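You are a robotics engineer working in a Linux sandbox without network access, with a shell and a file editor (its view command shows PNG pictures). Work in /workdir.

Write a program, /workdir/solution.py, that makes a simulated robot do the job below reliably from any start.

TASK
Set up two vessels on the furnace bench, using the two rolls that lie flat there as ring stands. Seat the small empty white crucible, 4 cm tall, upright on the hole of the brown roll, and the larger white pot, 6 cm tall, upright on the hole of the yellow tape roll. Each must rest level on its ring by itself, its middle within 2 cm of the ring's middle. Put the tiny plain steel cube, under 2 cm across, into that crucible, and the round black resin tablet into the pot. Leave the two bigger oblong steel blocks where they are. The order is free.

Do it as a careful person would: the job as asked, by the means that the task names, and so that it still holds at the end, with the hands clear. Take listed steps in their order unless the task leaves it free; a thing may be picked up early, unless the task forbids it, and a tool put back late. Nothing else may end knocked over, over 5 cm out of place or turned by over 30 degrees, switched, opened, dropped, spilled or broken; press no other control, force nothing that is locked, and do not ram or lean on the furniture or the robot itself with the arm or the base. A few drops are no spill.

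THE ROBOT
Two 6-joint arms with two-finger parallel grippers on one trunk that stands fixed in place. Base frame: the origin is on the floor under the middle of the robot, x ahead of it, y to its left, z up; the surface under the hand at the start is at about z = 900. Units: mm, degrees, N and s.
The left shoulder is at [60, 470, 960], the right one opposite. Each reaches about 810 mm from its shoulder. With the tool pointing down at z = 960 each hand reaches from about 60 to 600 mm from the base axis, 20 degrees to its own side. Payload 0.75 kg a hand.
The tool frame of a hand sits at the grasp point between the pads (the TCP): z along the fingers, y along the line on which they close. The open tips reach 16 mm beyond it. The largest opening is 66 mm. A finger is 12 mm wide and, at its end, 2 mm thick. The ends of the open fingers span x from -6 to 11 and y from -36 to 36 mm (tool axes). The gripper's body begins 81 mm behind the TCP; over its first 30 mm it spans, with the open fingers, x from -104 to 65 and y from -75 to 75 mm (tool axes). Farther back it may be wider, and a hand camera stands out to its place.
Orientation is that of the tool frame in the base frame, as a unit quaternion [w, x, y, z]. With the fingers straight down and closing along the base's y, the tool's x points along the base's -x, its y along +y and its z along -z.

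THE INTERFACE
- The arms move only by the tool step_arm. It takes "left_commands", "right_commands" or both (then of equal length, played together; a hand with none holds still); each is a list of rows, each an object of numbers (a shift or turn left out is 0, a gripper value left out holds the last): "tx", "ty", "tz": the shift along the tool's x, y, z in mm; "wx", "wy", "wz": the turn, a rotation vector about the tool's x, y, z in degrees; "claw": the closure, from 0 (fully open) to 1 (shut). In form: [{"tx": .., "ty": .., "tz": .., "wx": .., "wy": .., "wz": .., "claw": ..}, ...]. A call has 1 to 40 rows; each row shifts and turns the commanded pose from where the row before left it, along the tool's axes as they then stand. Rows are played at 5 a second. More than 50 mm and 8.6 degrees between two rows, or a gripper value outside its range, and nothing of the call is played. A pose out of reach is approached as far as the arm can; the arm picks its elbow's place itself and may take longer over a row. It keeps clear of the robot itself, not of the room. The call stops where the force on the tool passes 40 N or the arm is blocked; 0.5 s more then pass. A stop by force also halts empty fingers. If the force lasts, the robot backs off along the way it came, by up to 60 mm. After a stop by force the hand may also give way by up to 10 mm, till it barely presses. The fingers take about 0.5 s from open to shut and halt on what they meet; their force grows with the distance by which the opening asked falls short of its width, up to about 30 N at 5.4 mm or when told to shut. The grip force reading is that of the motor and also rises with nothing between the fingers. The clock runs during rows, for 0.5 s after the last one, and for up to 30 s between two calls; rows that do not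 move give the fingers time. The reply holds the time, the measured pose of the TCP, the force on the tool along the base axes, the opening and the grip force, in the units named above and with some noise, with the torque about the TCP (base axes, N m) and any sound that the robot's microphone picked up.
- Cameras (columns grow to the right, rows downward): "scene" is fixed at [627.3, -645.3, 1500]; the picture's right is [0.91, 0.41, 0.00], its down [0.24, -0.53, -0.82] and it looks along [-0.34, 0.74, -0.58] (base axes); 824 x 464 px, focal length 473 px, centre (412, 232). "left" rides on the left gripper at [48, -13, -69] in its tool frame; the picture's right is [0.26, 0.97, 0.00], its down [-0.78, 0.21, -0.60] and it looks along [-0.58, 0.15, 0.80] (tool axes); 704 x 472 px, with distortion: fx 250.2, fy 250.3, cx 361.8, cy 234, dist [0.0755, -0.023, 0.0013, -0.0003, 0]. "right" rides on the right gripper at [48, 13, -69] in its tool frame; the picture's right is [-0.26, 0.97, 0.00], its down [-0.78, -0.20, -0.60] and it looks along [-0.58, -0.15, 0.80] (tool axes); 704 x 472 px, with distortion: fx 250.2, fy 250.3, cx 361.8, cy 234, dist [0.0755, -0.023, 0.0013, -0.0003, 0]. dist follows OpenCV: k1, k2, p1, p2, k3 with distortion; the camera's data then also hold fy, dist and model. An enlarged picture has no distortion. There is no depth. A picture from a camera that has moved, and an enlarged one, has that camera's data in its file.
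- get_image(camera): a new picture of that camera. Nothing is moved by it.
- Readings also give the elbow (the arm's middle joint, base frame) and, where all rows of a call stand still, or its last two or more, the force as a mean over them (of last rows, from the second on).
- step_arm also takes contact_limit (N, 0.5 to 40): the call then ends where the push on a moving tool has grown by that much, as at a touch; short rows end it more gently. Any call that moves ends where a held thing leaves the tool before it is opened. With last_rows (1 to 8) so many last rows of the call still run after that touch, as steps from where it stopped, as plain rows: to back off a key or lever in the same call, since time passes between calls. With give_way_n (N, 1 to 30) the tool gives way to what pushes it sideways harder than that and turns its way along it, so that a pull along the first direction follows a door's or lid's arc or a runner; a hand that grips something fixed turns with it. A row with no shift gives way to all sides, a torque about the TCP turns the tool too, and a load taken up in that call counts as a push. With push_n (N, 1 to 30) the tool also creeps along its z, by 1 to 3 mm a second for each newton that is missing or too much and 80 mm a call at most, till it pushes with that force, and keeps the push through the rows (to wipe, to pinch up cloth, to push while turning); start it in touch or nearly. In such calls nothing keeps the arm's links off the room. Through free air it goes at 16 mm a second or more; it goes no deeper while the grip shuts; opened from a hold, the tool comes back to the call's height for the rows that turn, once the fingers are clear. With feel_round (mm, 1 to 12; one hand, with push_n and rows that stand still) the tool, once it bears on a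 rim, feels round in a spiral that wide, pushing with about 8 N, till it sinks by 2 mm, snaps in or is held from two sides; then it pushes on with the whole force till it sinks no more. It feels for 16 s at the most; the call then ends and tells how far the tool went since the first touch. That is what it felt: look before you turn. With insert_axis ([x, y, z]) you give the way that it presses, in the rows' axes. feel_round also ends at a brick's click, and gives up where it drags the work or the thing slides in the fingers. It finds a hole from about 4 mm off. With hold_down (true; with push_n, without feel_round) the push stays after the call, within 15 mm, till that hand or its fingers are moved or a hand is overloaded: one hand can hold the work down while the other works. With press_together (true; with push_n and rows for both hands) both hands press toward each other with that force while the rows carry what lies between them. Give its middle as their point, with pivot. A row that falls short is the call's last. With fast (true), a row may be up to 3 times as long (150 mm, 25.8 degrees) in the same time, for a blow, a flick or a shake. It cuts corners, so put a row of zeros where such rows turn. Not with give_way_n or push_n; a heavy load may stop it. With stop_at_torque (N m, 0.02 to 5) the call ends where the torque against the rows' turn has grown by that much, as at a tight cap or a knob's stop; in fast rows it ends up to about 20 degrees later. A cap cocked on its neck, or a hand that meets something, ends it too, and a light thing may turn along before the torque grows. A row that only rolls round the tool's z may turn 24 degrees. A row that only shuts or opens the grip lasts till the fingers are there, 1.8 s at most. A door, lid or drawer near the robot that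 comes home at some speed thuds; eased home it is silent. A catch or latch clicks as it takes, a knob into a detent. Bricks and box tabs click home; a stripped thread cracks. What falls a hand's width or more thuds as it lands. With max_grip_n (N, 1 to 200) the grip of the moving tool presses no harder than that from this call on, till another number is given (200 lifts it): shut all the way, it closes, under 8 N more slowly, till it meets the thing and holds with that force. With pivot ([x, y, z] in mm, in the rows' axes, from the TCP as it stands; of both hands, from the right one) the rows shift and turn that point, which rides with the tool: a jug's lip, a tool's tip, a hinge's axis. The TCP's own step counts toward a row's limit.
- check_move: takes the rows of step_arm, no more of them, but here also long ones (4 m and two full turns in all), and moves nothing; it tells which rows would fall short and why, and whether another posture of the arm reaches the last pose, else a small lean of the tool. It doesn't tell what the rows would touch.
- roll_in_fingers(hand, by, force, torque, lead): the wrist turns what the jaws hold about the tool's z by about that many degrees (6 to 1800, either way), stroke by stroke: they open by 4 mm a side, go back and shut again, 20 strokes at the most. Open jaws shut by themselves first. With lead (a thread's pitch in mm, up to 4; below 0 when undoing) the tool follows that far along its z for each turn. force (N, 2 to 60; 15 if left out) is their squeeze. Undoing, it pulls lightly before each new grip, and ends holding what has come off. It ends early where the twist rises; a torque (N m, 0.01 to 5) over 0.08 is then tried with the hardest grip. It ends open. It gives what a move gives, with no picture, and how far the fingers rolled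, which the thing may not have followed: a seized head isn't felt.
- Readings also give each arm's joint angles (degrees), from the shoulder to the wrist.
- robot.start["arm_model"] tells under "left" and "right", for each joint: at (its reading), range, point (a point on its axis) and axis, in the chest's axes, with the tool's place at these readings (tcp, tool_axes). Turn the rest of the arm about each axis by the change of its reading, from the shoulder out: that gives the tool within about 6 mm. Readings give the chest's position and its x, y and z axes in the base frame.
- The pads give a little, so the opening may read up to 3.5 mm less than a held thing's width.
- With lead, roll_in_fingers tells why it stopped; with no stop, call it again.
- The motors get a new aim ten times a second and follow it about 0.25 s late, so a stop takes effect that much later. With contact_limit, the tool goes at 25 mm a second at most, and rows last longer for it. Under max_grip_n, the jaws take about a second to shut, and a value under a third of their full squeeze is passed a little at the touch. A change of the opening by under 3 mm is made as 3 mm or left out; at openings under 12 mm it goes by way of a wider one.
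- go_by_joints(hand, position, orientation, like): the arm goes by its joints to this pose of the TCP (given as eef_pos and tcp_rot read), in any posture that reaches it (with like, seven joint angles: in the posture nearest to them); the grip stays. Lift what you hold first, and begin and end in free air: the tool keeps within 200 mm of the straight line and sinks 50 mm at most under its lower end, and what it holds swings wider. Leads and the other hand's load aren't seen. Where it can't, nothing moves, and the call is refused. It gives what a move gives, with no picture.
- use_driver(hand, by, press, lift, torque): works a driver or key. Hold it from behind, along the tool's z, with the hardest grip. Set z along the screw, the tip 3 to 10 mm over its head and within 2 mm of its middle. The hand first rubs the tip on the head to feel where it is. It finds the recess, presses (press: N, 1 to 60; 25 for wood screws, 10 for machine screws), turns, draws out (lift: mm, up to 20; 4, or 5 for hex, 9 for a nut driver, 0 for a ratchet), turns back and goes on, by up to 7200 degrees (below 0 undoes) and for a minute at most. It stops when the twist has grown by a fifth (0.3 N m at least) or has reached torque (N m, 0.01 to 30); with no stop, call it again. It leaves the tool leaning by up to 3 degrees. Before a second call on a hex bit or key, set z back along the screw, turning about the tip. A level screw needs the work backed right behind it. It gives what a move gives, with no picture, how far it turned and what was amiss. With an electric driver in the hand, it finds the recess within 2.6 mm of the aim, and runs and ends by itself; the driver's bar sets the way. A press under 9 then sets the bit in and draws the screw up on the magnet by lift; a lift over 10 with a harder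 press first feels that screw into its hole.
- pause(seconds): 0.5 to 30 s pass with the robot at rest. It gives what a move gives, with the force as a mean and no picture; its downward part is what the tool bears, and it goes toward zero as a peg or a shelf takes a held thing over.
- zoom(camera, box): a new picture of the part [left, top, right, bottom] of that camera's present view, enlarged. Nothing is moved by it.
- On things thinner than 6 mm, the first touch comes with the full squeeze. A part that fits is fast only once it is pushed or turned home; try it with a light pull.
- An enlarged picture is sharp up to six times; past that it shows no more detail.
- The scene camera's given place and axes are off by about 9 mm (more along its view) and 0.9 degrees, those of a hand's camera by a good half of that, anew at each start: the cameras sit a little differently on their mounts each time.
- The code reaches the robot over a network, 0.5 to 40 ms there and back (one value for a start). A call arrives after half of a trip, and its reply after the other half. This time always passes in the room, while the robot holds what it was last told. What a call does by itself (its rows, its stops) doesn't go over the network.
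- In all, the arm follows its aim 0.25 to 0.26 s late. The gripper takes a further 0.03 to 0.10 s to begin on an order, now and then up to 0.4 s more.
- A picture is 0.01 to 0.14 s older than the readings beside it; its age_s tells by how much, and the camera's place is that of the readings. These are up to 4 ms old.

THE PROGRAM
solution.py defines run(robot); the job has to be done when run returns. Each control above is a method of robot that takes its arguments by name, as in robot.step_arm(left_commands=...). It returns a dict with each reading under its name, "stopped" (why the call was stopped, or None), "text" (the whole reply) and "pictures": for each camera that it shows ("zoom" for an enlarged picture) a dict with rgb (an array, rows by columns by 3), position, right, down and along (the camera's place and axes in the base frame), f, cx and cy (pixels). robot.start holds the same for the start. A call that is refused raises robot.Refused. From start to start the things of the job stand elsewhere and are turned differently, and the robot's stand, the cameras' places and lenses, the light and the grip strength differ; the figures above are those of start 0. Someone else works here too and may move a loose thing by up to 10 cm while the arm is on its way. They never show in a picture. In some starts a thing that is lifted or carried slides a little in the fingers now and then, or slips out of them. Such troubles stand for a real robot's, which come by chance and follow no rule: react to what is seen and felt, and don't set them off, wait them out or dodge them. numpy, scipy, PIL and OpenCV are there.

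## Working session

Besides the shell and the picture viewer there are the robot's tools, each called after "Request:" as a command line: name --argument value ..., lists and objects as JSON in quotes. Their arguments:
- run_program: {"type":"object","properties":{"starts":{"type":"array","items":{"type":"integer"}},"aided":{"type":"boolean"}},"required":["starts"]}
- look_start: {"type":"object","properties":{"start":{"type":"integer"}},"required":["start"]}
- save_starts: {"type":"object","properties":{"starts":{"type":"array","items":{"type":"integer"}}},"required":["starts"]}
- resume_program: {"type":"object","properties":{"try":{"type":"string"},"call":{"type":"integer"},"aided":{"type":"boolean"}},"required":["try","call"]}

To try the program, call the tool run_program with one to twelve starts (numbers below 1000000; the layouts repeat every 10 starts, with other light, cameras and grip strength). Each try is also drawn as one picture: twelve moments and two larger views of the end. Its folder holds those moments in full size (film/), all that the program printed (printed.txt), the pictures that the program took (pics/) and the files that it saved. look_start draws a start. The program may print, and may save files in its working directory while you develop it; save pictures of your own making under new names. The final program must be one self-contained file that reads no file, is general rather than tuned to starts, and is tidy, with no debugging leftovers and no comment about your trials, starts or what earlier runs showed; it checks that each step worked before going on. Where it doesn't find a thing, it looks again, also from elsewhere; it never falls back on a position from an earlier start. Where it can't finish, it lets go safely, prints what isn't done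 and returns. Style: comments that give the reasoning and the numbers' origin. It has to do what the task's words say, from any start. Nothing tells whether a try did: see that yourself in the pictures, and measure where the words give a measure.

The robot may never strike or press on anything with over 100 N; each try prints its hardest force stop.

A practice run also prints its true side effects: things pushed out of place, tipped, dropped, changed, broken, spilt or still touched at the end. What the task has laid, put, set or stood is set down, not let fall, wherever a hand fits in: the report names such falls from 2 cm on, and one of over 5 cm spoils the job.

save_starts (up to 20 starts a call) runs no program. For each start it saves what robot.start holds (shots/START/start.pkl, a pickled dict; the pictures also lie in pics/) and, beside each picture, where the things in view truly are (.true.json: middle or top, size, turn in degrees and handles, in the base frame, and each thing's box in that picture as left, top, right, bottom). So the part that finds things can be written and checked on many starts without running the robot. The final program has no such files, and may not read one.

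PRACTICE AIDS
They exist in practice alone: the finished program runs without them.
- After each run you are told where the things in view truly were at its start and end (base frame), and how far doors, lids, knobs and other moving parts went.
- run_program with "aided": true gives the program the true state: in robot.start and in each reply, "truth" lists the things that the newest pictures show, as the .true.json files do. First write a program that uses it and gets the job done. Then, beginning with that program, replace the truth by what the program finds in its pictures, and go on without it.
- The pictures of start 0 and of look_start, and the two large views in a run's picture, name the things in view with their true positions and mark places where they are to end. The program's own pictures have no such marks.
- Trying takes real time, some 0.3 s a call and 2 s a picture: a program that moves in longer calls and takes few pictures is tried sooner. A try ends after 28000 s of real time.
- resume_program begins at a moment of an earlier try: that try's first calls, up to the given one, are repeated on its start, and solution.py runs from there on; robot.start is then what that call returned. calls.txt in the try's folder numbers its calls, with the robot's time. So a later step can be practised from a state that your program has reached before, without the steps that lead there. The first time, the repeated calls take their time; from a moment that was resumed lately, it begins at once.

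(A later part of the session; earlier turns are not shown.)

Request:
run_program --starts '[40,41,43,44,45,49]' --aided true

```text
start 40: the program ran to its end; ended at 487 s after 221 calls; force stops 0; side effects: resin pot tipped; picture: runs/019_start40/film.png
truly, at the start (base frame, mm): crucible middle [427.0, -158.0, 920.0], turned 56.0 degrees; emery cloth roll middle [548.0, 8.0, 920.0], turned 18.0 degrees; dosing pot middle [382.0, 197.0, 930.0], turned 55.0 degrees; tape roll middle [305.0, 89.0, 925.0], turned -178.0 degrees; steel section middle [456.0, -288.0, 907.0], turned -49.0 degrees; resin tablet middle [419.0, -68.0, 911.0], turned -46.0 degrees; steel test block middle [340.0, -159.0, 908.0], turned -100.0 degrees; steel test block middle [340.0, -9.0, 908.0], turned -80.0 degrees; curing oven door middle [439.0, 383.0, 1207.0], turned to 0.0 degrees (shut 0.0, open 110.0); glued stud pair middle [320.0, 400.0, 938.0], turned 90.0 degrees; quench furnace drop gate middle [638.0, -220.0, 1083.0], slid to 0.0 (shut 0.0, open 122.0); curing oven heat dial middle [435.0, 451.0, 962.0], turned to -0.0 degrees (shut 0.0, open 180.0); quench pot middle [635.0, -220.0, 968.0], turned 90.0 degrees; quench furnace lid middle [681.0, -220.0, 1166.0], turned to -0.0 degrees (shut 0.0, open 100.0)
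truly, at the end (base frame, mm): crucible middle [547.0, 9.0, 944.0], turned -123.0 degrees; emery cloth roll middle [547.0, 9.0, 920.0], turned 19.0 degrees; dosing pot middle [297.0, 99.0, 977.0], turned 20.0 degrees; tape roll middle [305.0, 89.0, 925.0], turned -178.0 degrees; steel section middle [545.0, 9.0, 939.0], turned 169.0 degrees; glued stud pair middle [330.0, 500.0, 938.0], turned 90.0 degrees; glued stud pair middle [320.0, 400.0, 938.0], turned 90.0 degrees; curing oven door middle [439.0, 383.0, 1207.0], turned to 0.0 degrees (shut 0.0, open 110.0); curing oven heat dial middle [435.0, 451.0, 962.0], turned to -0.0 degrees (shut 0.0, open 180.0); steel test block middle [340.0, -159.0, 908.0], turned -100.0 degrees
truly, parts that move: curing oven door turns from 0 (shut) to 110 (open) degrees: 0 at the start, 0 to 0 on the way, 0 at the end; quench furnace drop gate slides from 0 (shut) to 122 (open) mm: 0 at the start, 0 to 0 on the way, 0 at the end; curing oven heat dial turns from 0 (shut) to 180 (open) degrees: -0 at the start, -0 to -0 on the way, -0 at the end; quench furnace lid turns from 0 (shut) to 100 (open) degrees: -0 at the start, -0 to -0 on the way, -0 at the end; curing oven power switch turns from 0 (shut) to 90 (open) degrees: 0 at the start, 0 to 0 on the way, 0 at the end; quench furnace heat switch turns from 0 (shut) to 90 (open) degrees: 0 at the start, 0 to 0 on the way, 0 at the end
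right hand: the cube to the crucible
right hand: the crucible to the brown roll
DROP crucible [472. -10. 957.]
injected
the crucible has slipped out of the fingers
left hand: the crucible to the brown roll
left hand: the cube to the crucible
left hand: the pot to the yellow roll
left hand: the tablet to the pot
DROP tablet [ 308.   97. 1038.]
injected
the tablet has slipped out of the fingers
left hand: the pot to the yellow roll
the pot is not where it was
Not done: the tablet was not seen in the pot; the pot does not sit level on
calls 222 real 996 cpu 100

start 41: the program ran to its end; ended at 398 s after 244 calls; force stops 0; side effects: none; picture: runs/019_start41/film.png
truly, at the start (base frame, mm): crucible middle [277.0, -429.0, 920.0], turned -3.0 degrees; emery cloth roll middle [448.0, -209.0, 920.0], turned -65.0 degrees; dosing pot middle [323.0, 202.0, 930.0], turned -91.0 degrees; tape roll middle [397.0, 13.0, 925.0], turned 161.0 degrees; steel section middle [499.0, -374.0, 907.0], turned 83.0 degrees; resin tablet middle [274.0, -86.0, 911.0], turned 164.0 degrees; curing oven door middle [439.0, 383.0, 1207.0], turned to 0.0 degrees (shut 0.0, open 110.0); glued stud pair middle [330.0, 500.0, 938.0], turned 90.0 degrees; glued stud pair middle [320.0, 400.0, 938.0], turned 90.0 degrees; curing oven heat dial middle [435.0, 451.0, 962.0], turned to -0.0 degrees (shut 0.0, open 180.0); quench furnace heat switch middle [505.0, -422.0, 966.0], turned to -0.0 degrees (shut 0.0, open 90.0); curing oven power switch middle [435.0, 569.0, 962.0], turned to -0.0 degrees (shut 0.0, open 90.0); steel test block middle [340.0, -240.0, 908.0], turned -100.0 degrees; quench furnace drop gate middle [638.0, -220.0, 1083.0], slid to 0.0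 (shut 0.0, open 122.0); quench furnace lid middle [681.0, -220.0, 1166.0], turned to -0.0 degrees (shut 0.0, open 100.0); quench pot middle [635.0, -220.0, 968.0], turned 90.0 degrees
truly, at the end (base frame, mm): crucible middle [450.0, -208.0, 945.0], turned -47.0 degrees; emery cloth roll middle [450.0, -208.0, 920.0], turned -64.0 degrees; dosing pot middle [397.0, 12.0, 980.0], turned -84.0 degrees; tape roll middle [397.0, 13.0, 925.0], turned 161.0 degrees; steel section middle [450.0, -209.0, 938.0], turned 155.0 degrees; resin tablet middle [393.0, 12.0, 965.0], turned 164.0 degrees; glued stud pair middle [330.0, 500.0, 938.0], turned 90.0 degrees; glued stud pair middle [320.0, 400.0, 938.0], turned 90.0 degrees; curing oven door middle [439.0, 383.0, 1207.0], turned to 0.0 degrees (shut 0.0, open 110.0); quench furnace heat switch middle [505.0, -422.0, 966.0], turned to -0.0 degrees (shut 0.0, open 90.0); steel test block middle [340.0, -240.0, 908.0], turned -100.0 degrees; steel test block middle [340.0, -90.0, 908.0], turned -80.0 degrees
truly, parts that move: curing oven door turns from 0 (shut) to 110 (open) degrees: 0 at the start, 0 to 0 on the way, 0 at the end; curing oven heat dial turns from 0 (shut) to 180 (open) degrees: -0 at the start, -0 to -0 on the way, -0 at the end; quench furnace heat switch turns from 0 (shut) to 90 (open) degrees: -0 at the start, -0 to -0 on the way, -0 at the end; curing oven power switch turns from 0 (shut) to 90 (open) degrees: -0 at the start, -0 to -0 on the way, -0 at the end; quench furnace drop gate slides from 0 (shut) to 122 (open) mm: 0 at the start, 0 to 0 on the way, 0 at the end; quench furnace lid turns from 0 (shut) to 100 (open) degrees: -0 at the start, -0 to -0 on the way, -0 at the end
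right hand: the cube to the crucible
DROP cube [ 349. -440.  950.]
injected
the cube has slipped out of the fingers
right hand: the cube to the crucible
right hand: the crucible to the brown roll
DROP crucible [ 337. -383.  951.]
injected
the crucible has slipped out of the fingers
right hand: the crucible to the brown roll
left hand: the tablet to the pot
DROP tablet [300.  48. 946.]
injected
the tablet has slipped out of the fingers
left hand: the tablet to the pot
left hand: the pot to the yellow roll
DROP pot [327.  53. 962.]
injected
the pot has slipped out of the fingers
right hand: the pot to the yellow roll
right hand: the crucible to the brown roll
Both vessels are seated and filled.
calls 245 real 857 cpu 91

start 43: the program ran to its end; ended at 276 s after 158 calls; force stops 0; side effects: none; picture: runs/019_start43/film.png
truly, at the start (base frame, mm): crucible middle [429.0, -288.0, 920.0], turned 62.0 degrees; emery cloth roll middle [621.0, -3.0, 920.0], turned -109.0 degrees; dosing pot middle [424.0, 269.0, 930.0], turned 17.0 degrees; tape roll middle [484.0, 40.0, 925.0], turned 0.0 degrees; steel section middle [541.0, -267.0, 907.0], turned -10.0 degrees; resin tablet middle [415.0, -129.0, 911.0], turned -94.0 degrees; glued stud pair middle [380.0, 450.0, 938.0], turned 90.0 degrees; curing oven door middle [489.0, 333.0, 1207.0], turned to 0.0 degrees (shut 0.0, open 110.0); glued stud pair middle [370.0, 350.0, 938.0], turned 90.0 degrees; curing oven power switch middle [485.0, 519.0, 962.0], turned to 0.0 degrees (shut 0.0, open 90.0); curing oven heat dial middle [485.0, 401.0, 962.0], turned to 0.0 degrees (shut 0.0, open 180.0); steel test block middle [390.0, -188.0, 908.0], turned -100.0 degrees; steel test block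 middle [390.0, -38.0, 908.0], turned -80.0 degrees
truly, at the end (base frame, mm): crucible middle [619.0, -5.0, 944.0], turned 12.0 degrees; emery cloth roll middle [619.0, -5.0, 920.0], turned -108.0 degrees; dosing pot middle [485.0, 41.0, 980.0], turned -13.0 degrees; tape roll middle [484.0, 40.0, 925.0], turned 0.0 degrees; resin tablet middle [487.0, 40.0, 965.0], turned -64.0 degrees; glued stud pair middle [380.0, 450.0, 938.0], turned 90.0 degrees; glued stud pair middle [370.0, 350.0, 938.0], turned 90.0 degrees; curing oven door middle [489.0, 333.0, 1207.0], turned to 0.0 degrees (shut 0.0, open 110.0); quench furnace heat switch middle [555.0, -472.0, 966.0], turned to 0.0 degrees (shut 0.0, open 90.0); steel test block middle [390.0, -188.0, 908.0], turned -100.0 degrees
truly, parts that move: curing oven door turns from 0 (shut) to 110 (open) degrees: 0 at the start, 0 to 0 on the way, 0 at the end; curing oven power switch turns from 0 (shut) to 90 (open) degrees: 0 at the start, 0 to 0 on the way, 0 at the end; curing oven heat dial turns from 0 (shut) to 180 (open) degrees: 0 at the start, 0 to 0 on the way, 0 at the end; quench furnace drop gate slides from 0 (shut) to 122 (open) mm: 0 at the start, 0 to 0 on the way, 0 at the end; quench furnace lid turns from 0 (shut) to 100 (open) degrees: -0 at the start, -0 to -0 on the way, -0 at the end; quench furnace heat switch turns from 0 (shut) to 90 (open) degrees: 0 at the start, 0 to 0 on the way, 0 at the end
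right hand: the cube to the crucible
from near by, the cube lies otherwise than was thought
right hand: the cube to the crucible
DROP cube [ 466. -270.  988.]
injected
the cube has slipped out of the fingers
right hand: the cube to the crucible
from near by, the cube lies otherwise than was thought
right hand: the cube to the crucible
right hand: the crucible to the brown roll
DROP crucible [ 512. -148.  919.]
injected
the crucible has slipped out of the fingers
right hand: the crucible to the brown roll
left hand: the tablet to the pot
left hand: the pot to the yellow roll
Both vessels are seated and filled.
calls 159 real 619 cpu 57

start 44: the program ran to its end; ended at 284 s after 173 calls; force stops 0; side effects: none; picture: runs/019_start44/film.png
truly, at the start (base frame, mm): crucible middle [367.0, -331.0, 920.0], turned 77.0 degrees; emery cloth roll middle [490.0, -144.0, 920.0], turned 77.0 degrees; dosing pot middle [411.0, 138.0, 930.0], turned -137.0 degrees; tape roll middle [500.0, -2.0, 925.0], turned -101.0 degrees; steel section middle [537.0, -311.0, 907.0], turned 143.0 degrees; resin tablet middle [364.0, -131.0, 911.0], turned -86.0 degrees; glued stud pair middle [380.0, 450.0, 938.0], turned 90.0 degrees; curing oven door middle [489.0, 333.0, 1207.0], turned to 0.0 degrees (shut 0.0, open 110.0); glued stud pair middle [370.0, 350.0, 938.0], turned 90.0 degrees; steel test block middle [390.0, -226.0, 908.0], turned -100.0 degrees; curing oven power switch middle [485.0, 519.0, 962.0], turned to 0.0 degrees (shut 0.0, open 90.0); curing oven heat dial middle [485.0, 401.0, 962.0], turned to -0.0 degrees (shut 0.0, open 180.0); steel test block middle [390.0, -76.0, 908.0], turned -80.0 degrees; quench furnace heat switch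 middle [555.0, -472.0, 966.0], turned to 0.0 degrees (shut 0.0, open 90.0); quench furnace drop gate middle [688.0, -270.0, 1083.0], slid to 0.0 (shut 0.0, open 122.0)
truly, at the end (base frame, mm): crucible middle [490.0, -144.0, 945.0], turned 52.0 degrees; emery cloth roll middle [490.0, -144.0, 920.0], turned 78.0 degrees; dosing pot middle [499.0, 0.0, 980.0], turned -136.0 degrees; tape roll middle [500.0, -2.0, 925.0], turned -101.0 degrees; steel section middle [490.0, -144.0, 937.0], turned 7.0 degrees; resin tablet middle [499.0, 1.0, 965.0], turned -145.0 degrees; glued stud pair middle [380.0, 450.0, 938.0], turned 90.0 degrees; glued stud pair middle [370.0, 350.0, 938.0], turned 90.0 degrees; curing oven door middle [489.0, 333.0, 1207.0], turned to 0.0 degrees (shut 0.0, open 110.0); curing oven power switch middle [485.0, 519.0, 962.0], turned to 0.0 degrees (shut 0.0, open 90.0); steel test block middle [390.0, -226.0, 908.0], turned -100.0 degrees; quench furnace heat switch middle [555.0, -472.0, 966.0], turned to 0.0 degrees (shut 0.0, open 90.0)
truly, parts that move: curing oven door turns from 0 (shut) to 110 (open) degrees: 0 at the start, 0 to 0 on the way, 0 at the end; curing oven power switch turns from 0 (shut) to 90 (open) degrees: 0 at the start, 0 to 0 on the way, 0 at the end; curing oven heat dial turns from 0 (shut) to 180 (open) degrees: -0 at the start, -0 to -0 on the way, -0 at the end; quench furnace heat switch turns from 0 (shut) to 90 (open) degrees: 0 at the start, 0 to 0 on the way, 0 at the end; quench furnace drop gate slides from 0 (shut) to 122 (open) mm: 0 at the start, 0 to 0 on the way, 0 at the end; quench furnace lid turns from 0 (shut) to 100 (open) degrees: -0 at the start, -0 to -0 on the way, -0 at the end
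right hand: the cube to the crucible
from near by, the cube lies otherwise than was thought
right hand: the cube to the crucible
right hand: the crucible to the brown roll
DROP crucible [ 481. -160.  956.]
injected
the crucible has slipped out of the fingers
right hand: the crucible to the brown roll
left hand: the tablet to the pot
DROP tablet [414. 137. 984.]
injected
the tablet has slipped out of the fingers
left hand: the tablet to the pot
left hand: the pot to the yellow roll
DROP pot [499.  -3. 966.]
injected
a thing has moved
Both vessels are seated and filled.
calls 174 real 636 cpu 60

start 45: the program ran to its end; ended at 329 s after 208 calls; force stops 0; side effects: none; picture: runs/019_start45/film.png
truly, at the start (base frame, mm): crucible middle [465.0, -211.0, 920.0], turned -30.0 degrees; emery cloth roll middle [584.0, 34.0, 920.0], turned 83.0 degrees; dosing pot middle [400.0, 307.0, 930.0], turned 91.0 degrees; tape roll middle [345.0, 143.0, 925.0], turned 83.0 degrees; steel section middle [371.0, -150.0, 907.0], turned -164.0 degrees; resin tablet middle [282.0, 10.0, 911.0], turned -15.0 degrees; curing oven door middle [439.0, 383.0, 1207.0], turned to 0.0 degrees (shut 0.0, open 110.0); steel test block middle [389.0, -100.0, 908.0], turned -100.0 degrees; steel test block middle [389.0, 50.0, 908.0], turned -80.0 degrees; glued stud pair middle [320.0, 400.0, 938.0], turned 90.0 degrees; quench furnace drop gate middle [638.0, -220.0, 1083.0], slid to 0.0 (shut 0.0, open 122.0); glued stud pair middle [330.0, 500.0, 938.0], turned 90.0 degrees; quench furnace lid middle [681.0, -220.0, 1166.0], turned to -0.0 degrees (shut 0.0, open 100.0); quench pot middle [635.0, -220.0, 968.0], turned 90.0 degrees
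truly, at the end (base frame, mm): crucible middle [583.0, 34.0, 945.0], turned 7.0 degrees; emery cloth roll middle [583.0, 34.0, 920.0], turned 83.0 degrees; dosing pot middle [348.0, 142.0, 980.0], turned 56.0 degrees; tape roll middle [345.0, 143.0, 925.0], turned 83.0 degrees; steel section middle [583.0, 34.0, 937.0], turned -131.0 degrees; resin tablet middle [347.0, 138.0, 965.0], turned -23.0 degrees; glued stud pair middle [330.0, 500.0, 938.0], turned 90.0 degrees; glued stud pair middle [320.0, 400.0, 938.0], turned 90.0 degrees; curing oven door middle [439.0, 383.0, 1207.0], turned to 0.0 degrees (shut 0.0, open 110.0)
truly, parts that move: curing oven door turns from 0 (shut) to 110 (open) degrees: 0 at the start, 0 to 0 on the way, 0 at the end; quench furnace drop gate slides from 0 (shut) to 122 (open) mm: 0 at the start, 0 to 0 on the way, 0 at the end; quench furnace lid turns from 0 (shut) to 100 (open) degrees: -0 at the start, -0 to -0 on the way, -0 at the end; curing oven power switch turns from 0 (shut) to 90 (open) degrees: 0 at the start, 0 to 0 on the way, 0 at the end; quench furnace heat switch turns from 0 (shut) to 90 (open) degrees: 0 at the start, 0 to 0 on the way, 0 at the end; curing oven heat dial turns from 0 (shut) to 180 (open) degrees: -0 at the start, -0 to -0 on the way, -0 at the end
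right hand: the cube to the crucible
from near by, the cube lies otherwise than was thought
right hand: the cube to the crucible
DROP cube [ 472. -206.  961.]
injected
the cube has slipped out of the fingers
right hand: the cube to the crucible
from near by, the cube lies otherwise than was thought
right hand: the cube to the crucible
right hand: the crucible to the brown roll
DROP crucible [487. -50. 945.]
injected
the crucible has slipped out of the fingers
left hand: the crucible to the brown roll
left hand: the pot to the yellow roll
DROP pot [345. 162. 965.]
injected
left hand: the tablet to the pot
DROP tablet [ 329.   90. 1048.]
injected
the tablet has slipped out of the fingers
left hand: the tablet to the pot
the left arm stopped: stopped in row 7 (left hand): the held thing left the
the tablet has slipped out of the fingers
left hand: the tablet to the pot
the left arm stopped: stopped in row 7 (left hand): the held thing left the
the tablet has slipped out of the fingers
left hand: the tablet to the pot
Both vessels are seated and filled.
calls 209 real 707 cpu 79

start 49: the program ran to its end; ended at 573 s after 245 calls; force stops 0; side effects: none; picture: runs/019_start49/film.png
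truly, at the start (base frame, mm): crucible middle [381.0, -507.0, 920.0], turned 26.0 degrees; emery cloth roll middle [545.0, -71.0, 920.0], turned 178.0 degrees; dosing pot middle [428.0, 173.0, 930.0], turned -57.0 degrees; tape roll middle [392.0, -21.0, 925.0], turned 60.0 degrees; steel section middle [472.0, -476.0, 907.0], turned -109.0 degrees; resin tablet middle [330.0, -304.0, 911.0], turned 168.0 degrees; glued stud pair middle [380.0, 450.0, 938.0], turned 90.0 degrees; curing oven door middle [489.0, 333.0, 1207.0], turned to 0.0 degrees (shut 0.0, open 110.0); glued stud pair middle [370.0, 350.0, 938.0], turned 90.0 degrees; curing oven power switch middle [485.0, 519.0, 962.0], turned to 0.0 degrees (shut 0.0, open 90.0); curing oven heat dial middle [485.0, 401.0, 962.0], turned to -0.0 degrees (shut 0.0, open 180.0); steel test block middle [390.0, -279.0, 908.0], turned -100.0 degrees; quench furnace heat switch middle [555.0, -472.0, 966.0], turned to 0.0 degrees (shut 0.0, open 90.0); steel test block middle [390.0, -129.0, 908.0], turned -80.0 degrees; quench furnace drop gate middle [688.0, -270.0, 1083.0], slid to 0.0 (shut 0.0, open 122.0)
truly, at the end (base frame, mm): crucible middle [545.0, -71.0, 945.0], turned 56.0 degrees; emery cloth roll middle [545.0, -71.0, 920.0], turned 178.0 degrees; dosing pot middle [391.0, -20.0, 980.0], turned -56.0 degrees; tape roll middle [392.0, -21.0, 925.0], turned 60.0 degrees; steel section middle [545.0, -72.0, 937.0], turned 56.0 degrees; resin tablet middle [389.0, -165.0, 919.0], turned -170.0 degrees; glued stud pair middle [380.0, 450.0, 938.0], turned 90.0 degrees; glued stud pair middle [370.0, 350.0, 938.0], turned 90.0 degrees; curing oven door middle [489.0, 333.0, 1207.0], turned to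 0.0 degrees (shut 0.0, open 110.0); steel test block middle [390.0, -279.0, 908.0], turned -100.0 degrees; quench furnace heat switch middle [555.0, -472.0, 966.0], turned to 0.0 degrees (shut 0.0, open 90.0); steel test block middle [390.0, -129.0, 908.0], turned -80.0 degrees
truly, parts that move: curing oven door turns from 0 (shut) to 110 (open) degrees: 0 at the start, 0 to 0 on the way, 0 at the end; curing oven power switch turns from 0 (shut) to 90 (open) degrees: 0 at the start, 0 to 0 on the way, 0 at the end; curing oven heat dial turns from 0 (shut) to 180 (open) degrees: -0 at the start, -0 to -0 on the way, -0 at the end; quench furnace heat switch turns from 0 (shut) to 90 (open) degrees: 0 at the start, 0 to 0 on the way, 0 at the end; quench furnace drop gate slides from 0 (shut) to 122 (open) mm: 0 at the start, 0 to 0 on the way, 0 at the end; quench furnace lid turns from 0 (shut) to 100 (open) degrees: -0 at the start, -0 to -0 on the way, -0 at the end
right hand: the cube to the crucible
DROP cube [ 384. -496.  960.]
injected
the cube has slipped out of the fingers
right hand: the cube to the crucible
right hand: the crucible to the brown roll
DROP crucible [524. -98. 954.]
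injected
the crucible has slipped out of the fingers
right hand: the crucible to the brown roll
left hand: the pot to the yellow roll
DROP pot [389. 137. 962.]
injected
the pot has slipped out of the fingers
left hand: the pot to the yellow roll
right hand: the tablet to the pot
DROP tablet [ 362. -157. 1006.]
injected
the tablet has slipped out of the fingers
right hand: the tablet to the pot
the tablet is not where it was
Not done: the tablet was not seen in the pot
calls 246 real 1152 cpu 129
```

```bash
cd /workdir/runs; grep -n "## " 019_start45/trace.txt | tail -12 | cut -c1-200; k=$(grep "## DROP tablet" 019_start45/trace.txt | cut -d' ' -f1); awk -v k=$k '$1>=k+8' 019_start45/trace.txt | grep -v "LOOK\|INSIDE" | cut -c1-150 | head -48
```

```text
221:140 ## left hand: the tablet to the pot
241:156 ## DROP tablet [329. 90. 1048.]
243:156 ## injected
244:156 ## the tablet has slipped out of the fingers
246:157 ## left hand: the tablet to the pot
260:167 ## the left arm stopped: stopped in row 7 (left hand): the held thing left the tool; the commanded pose is now the measured one
261:167 ## the tablet has slipped out of the fingers
263:168 ## left hand: the tablet to the pot
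277:178 ## the left arm stopped: stopped in row 7 (left hand): the held thing left the tool; the commanded pose is now the measured one
278:178 ## the tablet has slipped out of the fingers
282:181 ## left hand: the tablet to the pot
323:208 ## Both vessels are seated and filled.
164 MOVE left 6 to [313.8 61.3 931.8] az 30 t 20 miss [0.5 0.3 0.1 0.1 -0. 0.4] q [ 76. 17. 81. -102.] F 8 
165  true tablet [316.0, 58.0, 911.0] tilt 0 z [900.0, 922.0] est [314.9 62. 910.7] lean 0.1
166 CLAW left 0.0 -> 34.7 14.0
167 MOVE left 6 to [312.8 62.4 955.6] az 30 t 20 miss [-1.5 -0.5 0.1 -0.1 0.3 -0.1] q [ 73. 16. 84. -101.] F 3 stopped in row 7 (left hand): the held 
167 ## the left arm stopped: stopped in row 7 (left hand): the held thing left the tool; the commanded pose is now the measured one
167 ## the tablet has slipped out of the fingers
168 ## left hand: the tablet to the pot
169 CLAW left 60.0 -> 59.8 0.1
170 MOVE left 28 to [304.2 44.9 974.1] az -120 t 15 miss [1.1 -0.6 -4.2 0.6 0.4 0.] q [56. 9. 100. 55.] F 27 
171  true tablet [315.0, 56.0, 911.0] tilt 0 z [900.0, 922.0] est [313.2 59.9 911.2] lean 0.0
172 MOVE left 4 to [307. 49.1 955.] az -120 t 15 miss [-0.2 -0.5 -2.5 0.3 0.2 0.] q [60. 9. 96. 54.] F 29 
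173 MOVE left 1 to [307. 49.1 955.] az -120 t 15 miss [1.1 0.1 -1.4 0.2 0.1 0.1] q [59. 9. 96. 54.] F 28 
174  true tablet [315.0, 56.0, 911.0] tilt 0 z [900.0, 922.0] est [313.2 59.9 911.2] lean 0.0
175 MOVE left 5 to [310.2 54.7 930.8] az -120 t 15 miss [-1.1 0. -0.2 -0.1 0. -0.3] q [65. 9. 91. 54.] F 26 
176  true tablet [315.0, 56.0, 911.0] tilt 0 z [900.0, 922.0] est [313.2 59.9 911.1] lean 0.0
177 CLAW left 0.0 -> 35.0 12.3
178 MOVE left 6 to [309. 55.3 955.9] az -120 t 15 miss [0. 0.3 2.6 0. -0.2 0.1] q [61. 9. 95. 54.] F 11 stopped in row 7 (left hand): the held thing l
178 ## the left arm stopped: stopped in row 7 (left hand): the held thing left the tool; the commanded pose is now the measured one
178 ## the tablet has slipped out of the fingers
180 MOVE left 3 to [279. 56.8 992.1] az -105 t 15 miss [1.3 -0.4 -3.1 0.6 0.3 -0.5] q [57. 6. 104. 40.] F 9 
181 ## left hand: the tablet to the pot
182 CLAW left 60.0 -> 60.2 0.1
183 MOVE left 3 to [291.6 47.2 972.3] az -120 t 20 miss [1.5 0.6 -2.1 -0. 0.1 0.1] q [57. 13. 102. 53.] F 10 
184  true tablet [304.0, 63.0, 911.0] tilt 0 z [900.0, 922.0] est [302.8 66.4 910.9] lean 0.0
185 MOVE left 4 to [295. 53. 953.4] az -120 t 20 miss [0.3 -0.4 0.2 0.1 0.1 0.] q [61. 12. 98. 52.] F 27 
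186  true tablet [304.0, 63.0, 911.0] tilt 0 z [900.0, 922.0] est [302.8 66.3 910.8] lean 0.0
187 MOVE left 5 to [299.3 60.3 929.8] az -120 t 20 miss [-0.5 -0.5 0.6 -0.1 0. -0.1] q [66. 12. 93. 52.] F 26 
188  true tablet [304.0, 63.0, 911.0] tilt 0 z [900.0, 922.0] est [302.8 66.3 910.6] lean 0.0
189 CLAW left 0.0 -> 34.7 13.6
190 MOVE left 6 to [299. 59.7 955.1] az -120 t 20 miss [-1.8 0.6 -1.2 -0. -0.1 0.2] q [64. 13. 97. 52.] F 9 
191  true tablet [302.0, 62.0, 935.0] tilt 0 z [924.0, 946.0] est [301. 65.3 933.5] lean 0.8
191  held [-1.2 0.3 -0.1 -0.2 -0.3 -0.7]
192 MOVE left 12 to [345.4 142.9 1063.5] az -120 t 10 miss [0.3 -1.4 4.7 -0.4 -0.1 0.2] q [63. 6. 103. 67.] F 26 
193  true tablet [348.0, 139.0, 1049.0] tilt 10 z [1035.0, 1063.0] est [347.2 142.1 1047.6] lean 10.4
193  held [-1.4 0.4 0.1 -0.3 -0.4 -0.6]
194 MOVE left 4 to [345.4 142.9 1053.4] az -120 t 10 miss [-0.3 1.1 -0.6 -0.3 0. -0.5] q [68. 5. 99. 68.] F 25 
195  true tablet [348.0, 143.0, 1033.0] tilt 10 z [1019.0, 1047.0] est [347. 145.9 1031.5] lean 10.5
195  held [-1.3 0.4 0.1 -0.4 -0.4 -0.8]
196 MOVE left 6 to [345.5 142.9 1025.1] az -120 t 10 miss [-0.2 0.8 -2.4 0.4 0.4 0.2] q [73. 5. 95. 67.] F 8 
197 MOVE left 1 to [345.5 142.9 1025.1] az -120 t 10 miss [0.6 0.1 -1.1 0.1 0.1 0.] q [73. 5. 94. 67.] F 8 
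198 MOVE left 1 to [345.5 142.9 1025.1] az -120 t 10 miss [0.2 0.4 2. -0.2 -0.2 -0.] q [73. 6. 94. 67.] F 9 
199 MOVE left 1 to [345.5 142.9 1025.1] az -120 t 10 miss [-0.3 -0.5 0.2 0. -0.2 -0.1] q [73. 6. 94. 67.] F 5 
200  true pot [348.0, 143.0, 980.0] tilt 0 z [950.0, 1010.0] est [347.3 146.7 980.8] lean 0.6
200  true tablet [349.0, 141.0, 1006.0] tilt 10 z [991.0, 1020.0] est [347.6 144.6 1003.5] lean 10.9
200  held [-1.5 0.7 0.6 -0.5 -1. -0.9]
201 MOVE left 3 to [345.5 142.9 1019.1] az -120 t 10 miss [0.1 -0.6 0.2 0.1 0. -0.2] q [74. 6. 94. 67.] F 8 
202 CLAW left 38.2 -> 37.7 0.1
203 CLAW left 18.0 -> 17.7 0.0
```

```bash
cd /workdir/runs; k=$(grep "## DROP tablet" 019_start49/trace.txt | cut -d' ' -f1); awk -v k=$k '$1>=k' 019_start49/trace.txt | grep "tablet" | cut -c1-170 | head -14; echo; k=$(grep "## DROP tablet" 019_start40/trace.txt | cut -d' ' -f1); awk -v k=$k '$1>=k' 019_start40/trace.txt | grep "pot" | cut -c1-170 | head -14
```

```text
136 ## DROP tablet [362. -157. 1006.]
136 ## the tablet has slipped out of the fingers
207 LOOK right 250 yellow 0.96/77; brown 1.00/22; pot 0.97/217; block 0.81/103; second 0.73/85; second 1.00/14 | new ['tablet'] | dtool [0.8 0.1 0.1 0.1 -0. -0.1]
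207 ## right hand: the tablet to the pot
210 LOOK right 250 yellow 1.00/142; brown 0.98/81; crucib 0.83/42; tablet 0.09/85?; block 0.68/99; second 0.75/146 | new [] | dtool [-0.7 0.5 -0.6 -0. -0.1 -0.]
211 ## the tablet is not where it was
245 ## Not done: the tablet was not seen in the pot

140 LOOK scene 1444 yellow 0.95/174; brown 0.94/47; pot 0.20/197?; crucib 0.96/78 | new [] | dtool 
142 LOOK left 250 yellow 0.39/207; brown 0.90/100; block 0.68/57 | new ['pot'] | dtool [0.2 0.7 -0.1 0. -0.3 0.1]
142  true pot [297.0, 99.0, 977.0] tilt 54 z [924.0, 1030.0] est [301.5 100. 978.6] lean 89.0
144 LOOK left 250 yellow 0.81/73; pot 0.21/156? | new [] | dtool [-0.7 0.6 -0.2 0.1 0.1 -0.]
149 LOOK left 250 yellow 0.51/243; block 0.94/126 | new ['pot'] | dtool [-1.2 -0.5 -0.4 -0.2 -0. 0.]
149  true pot [297.0, 99.0, 977.0] tilt 54 z [924.0, 1030.0] est [303.1 94.4 981.4] lean 80.7
149 ## left hand: the pot to the yellow roll
152 LOOK left 250 yellow 0.70/125; brown 0.81/57; pot 0.23/293?; second 0.81/32 | new [] | dtool [-0.6 0.4 -0.6 -0.1 0.1 -0.]
153 ## the pot is not where it was
221 ## Not done: the tablet was not seen in the pot; the pot does not sit level on the yellow roll
```

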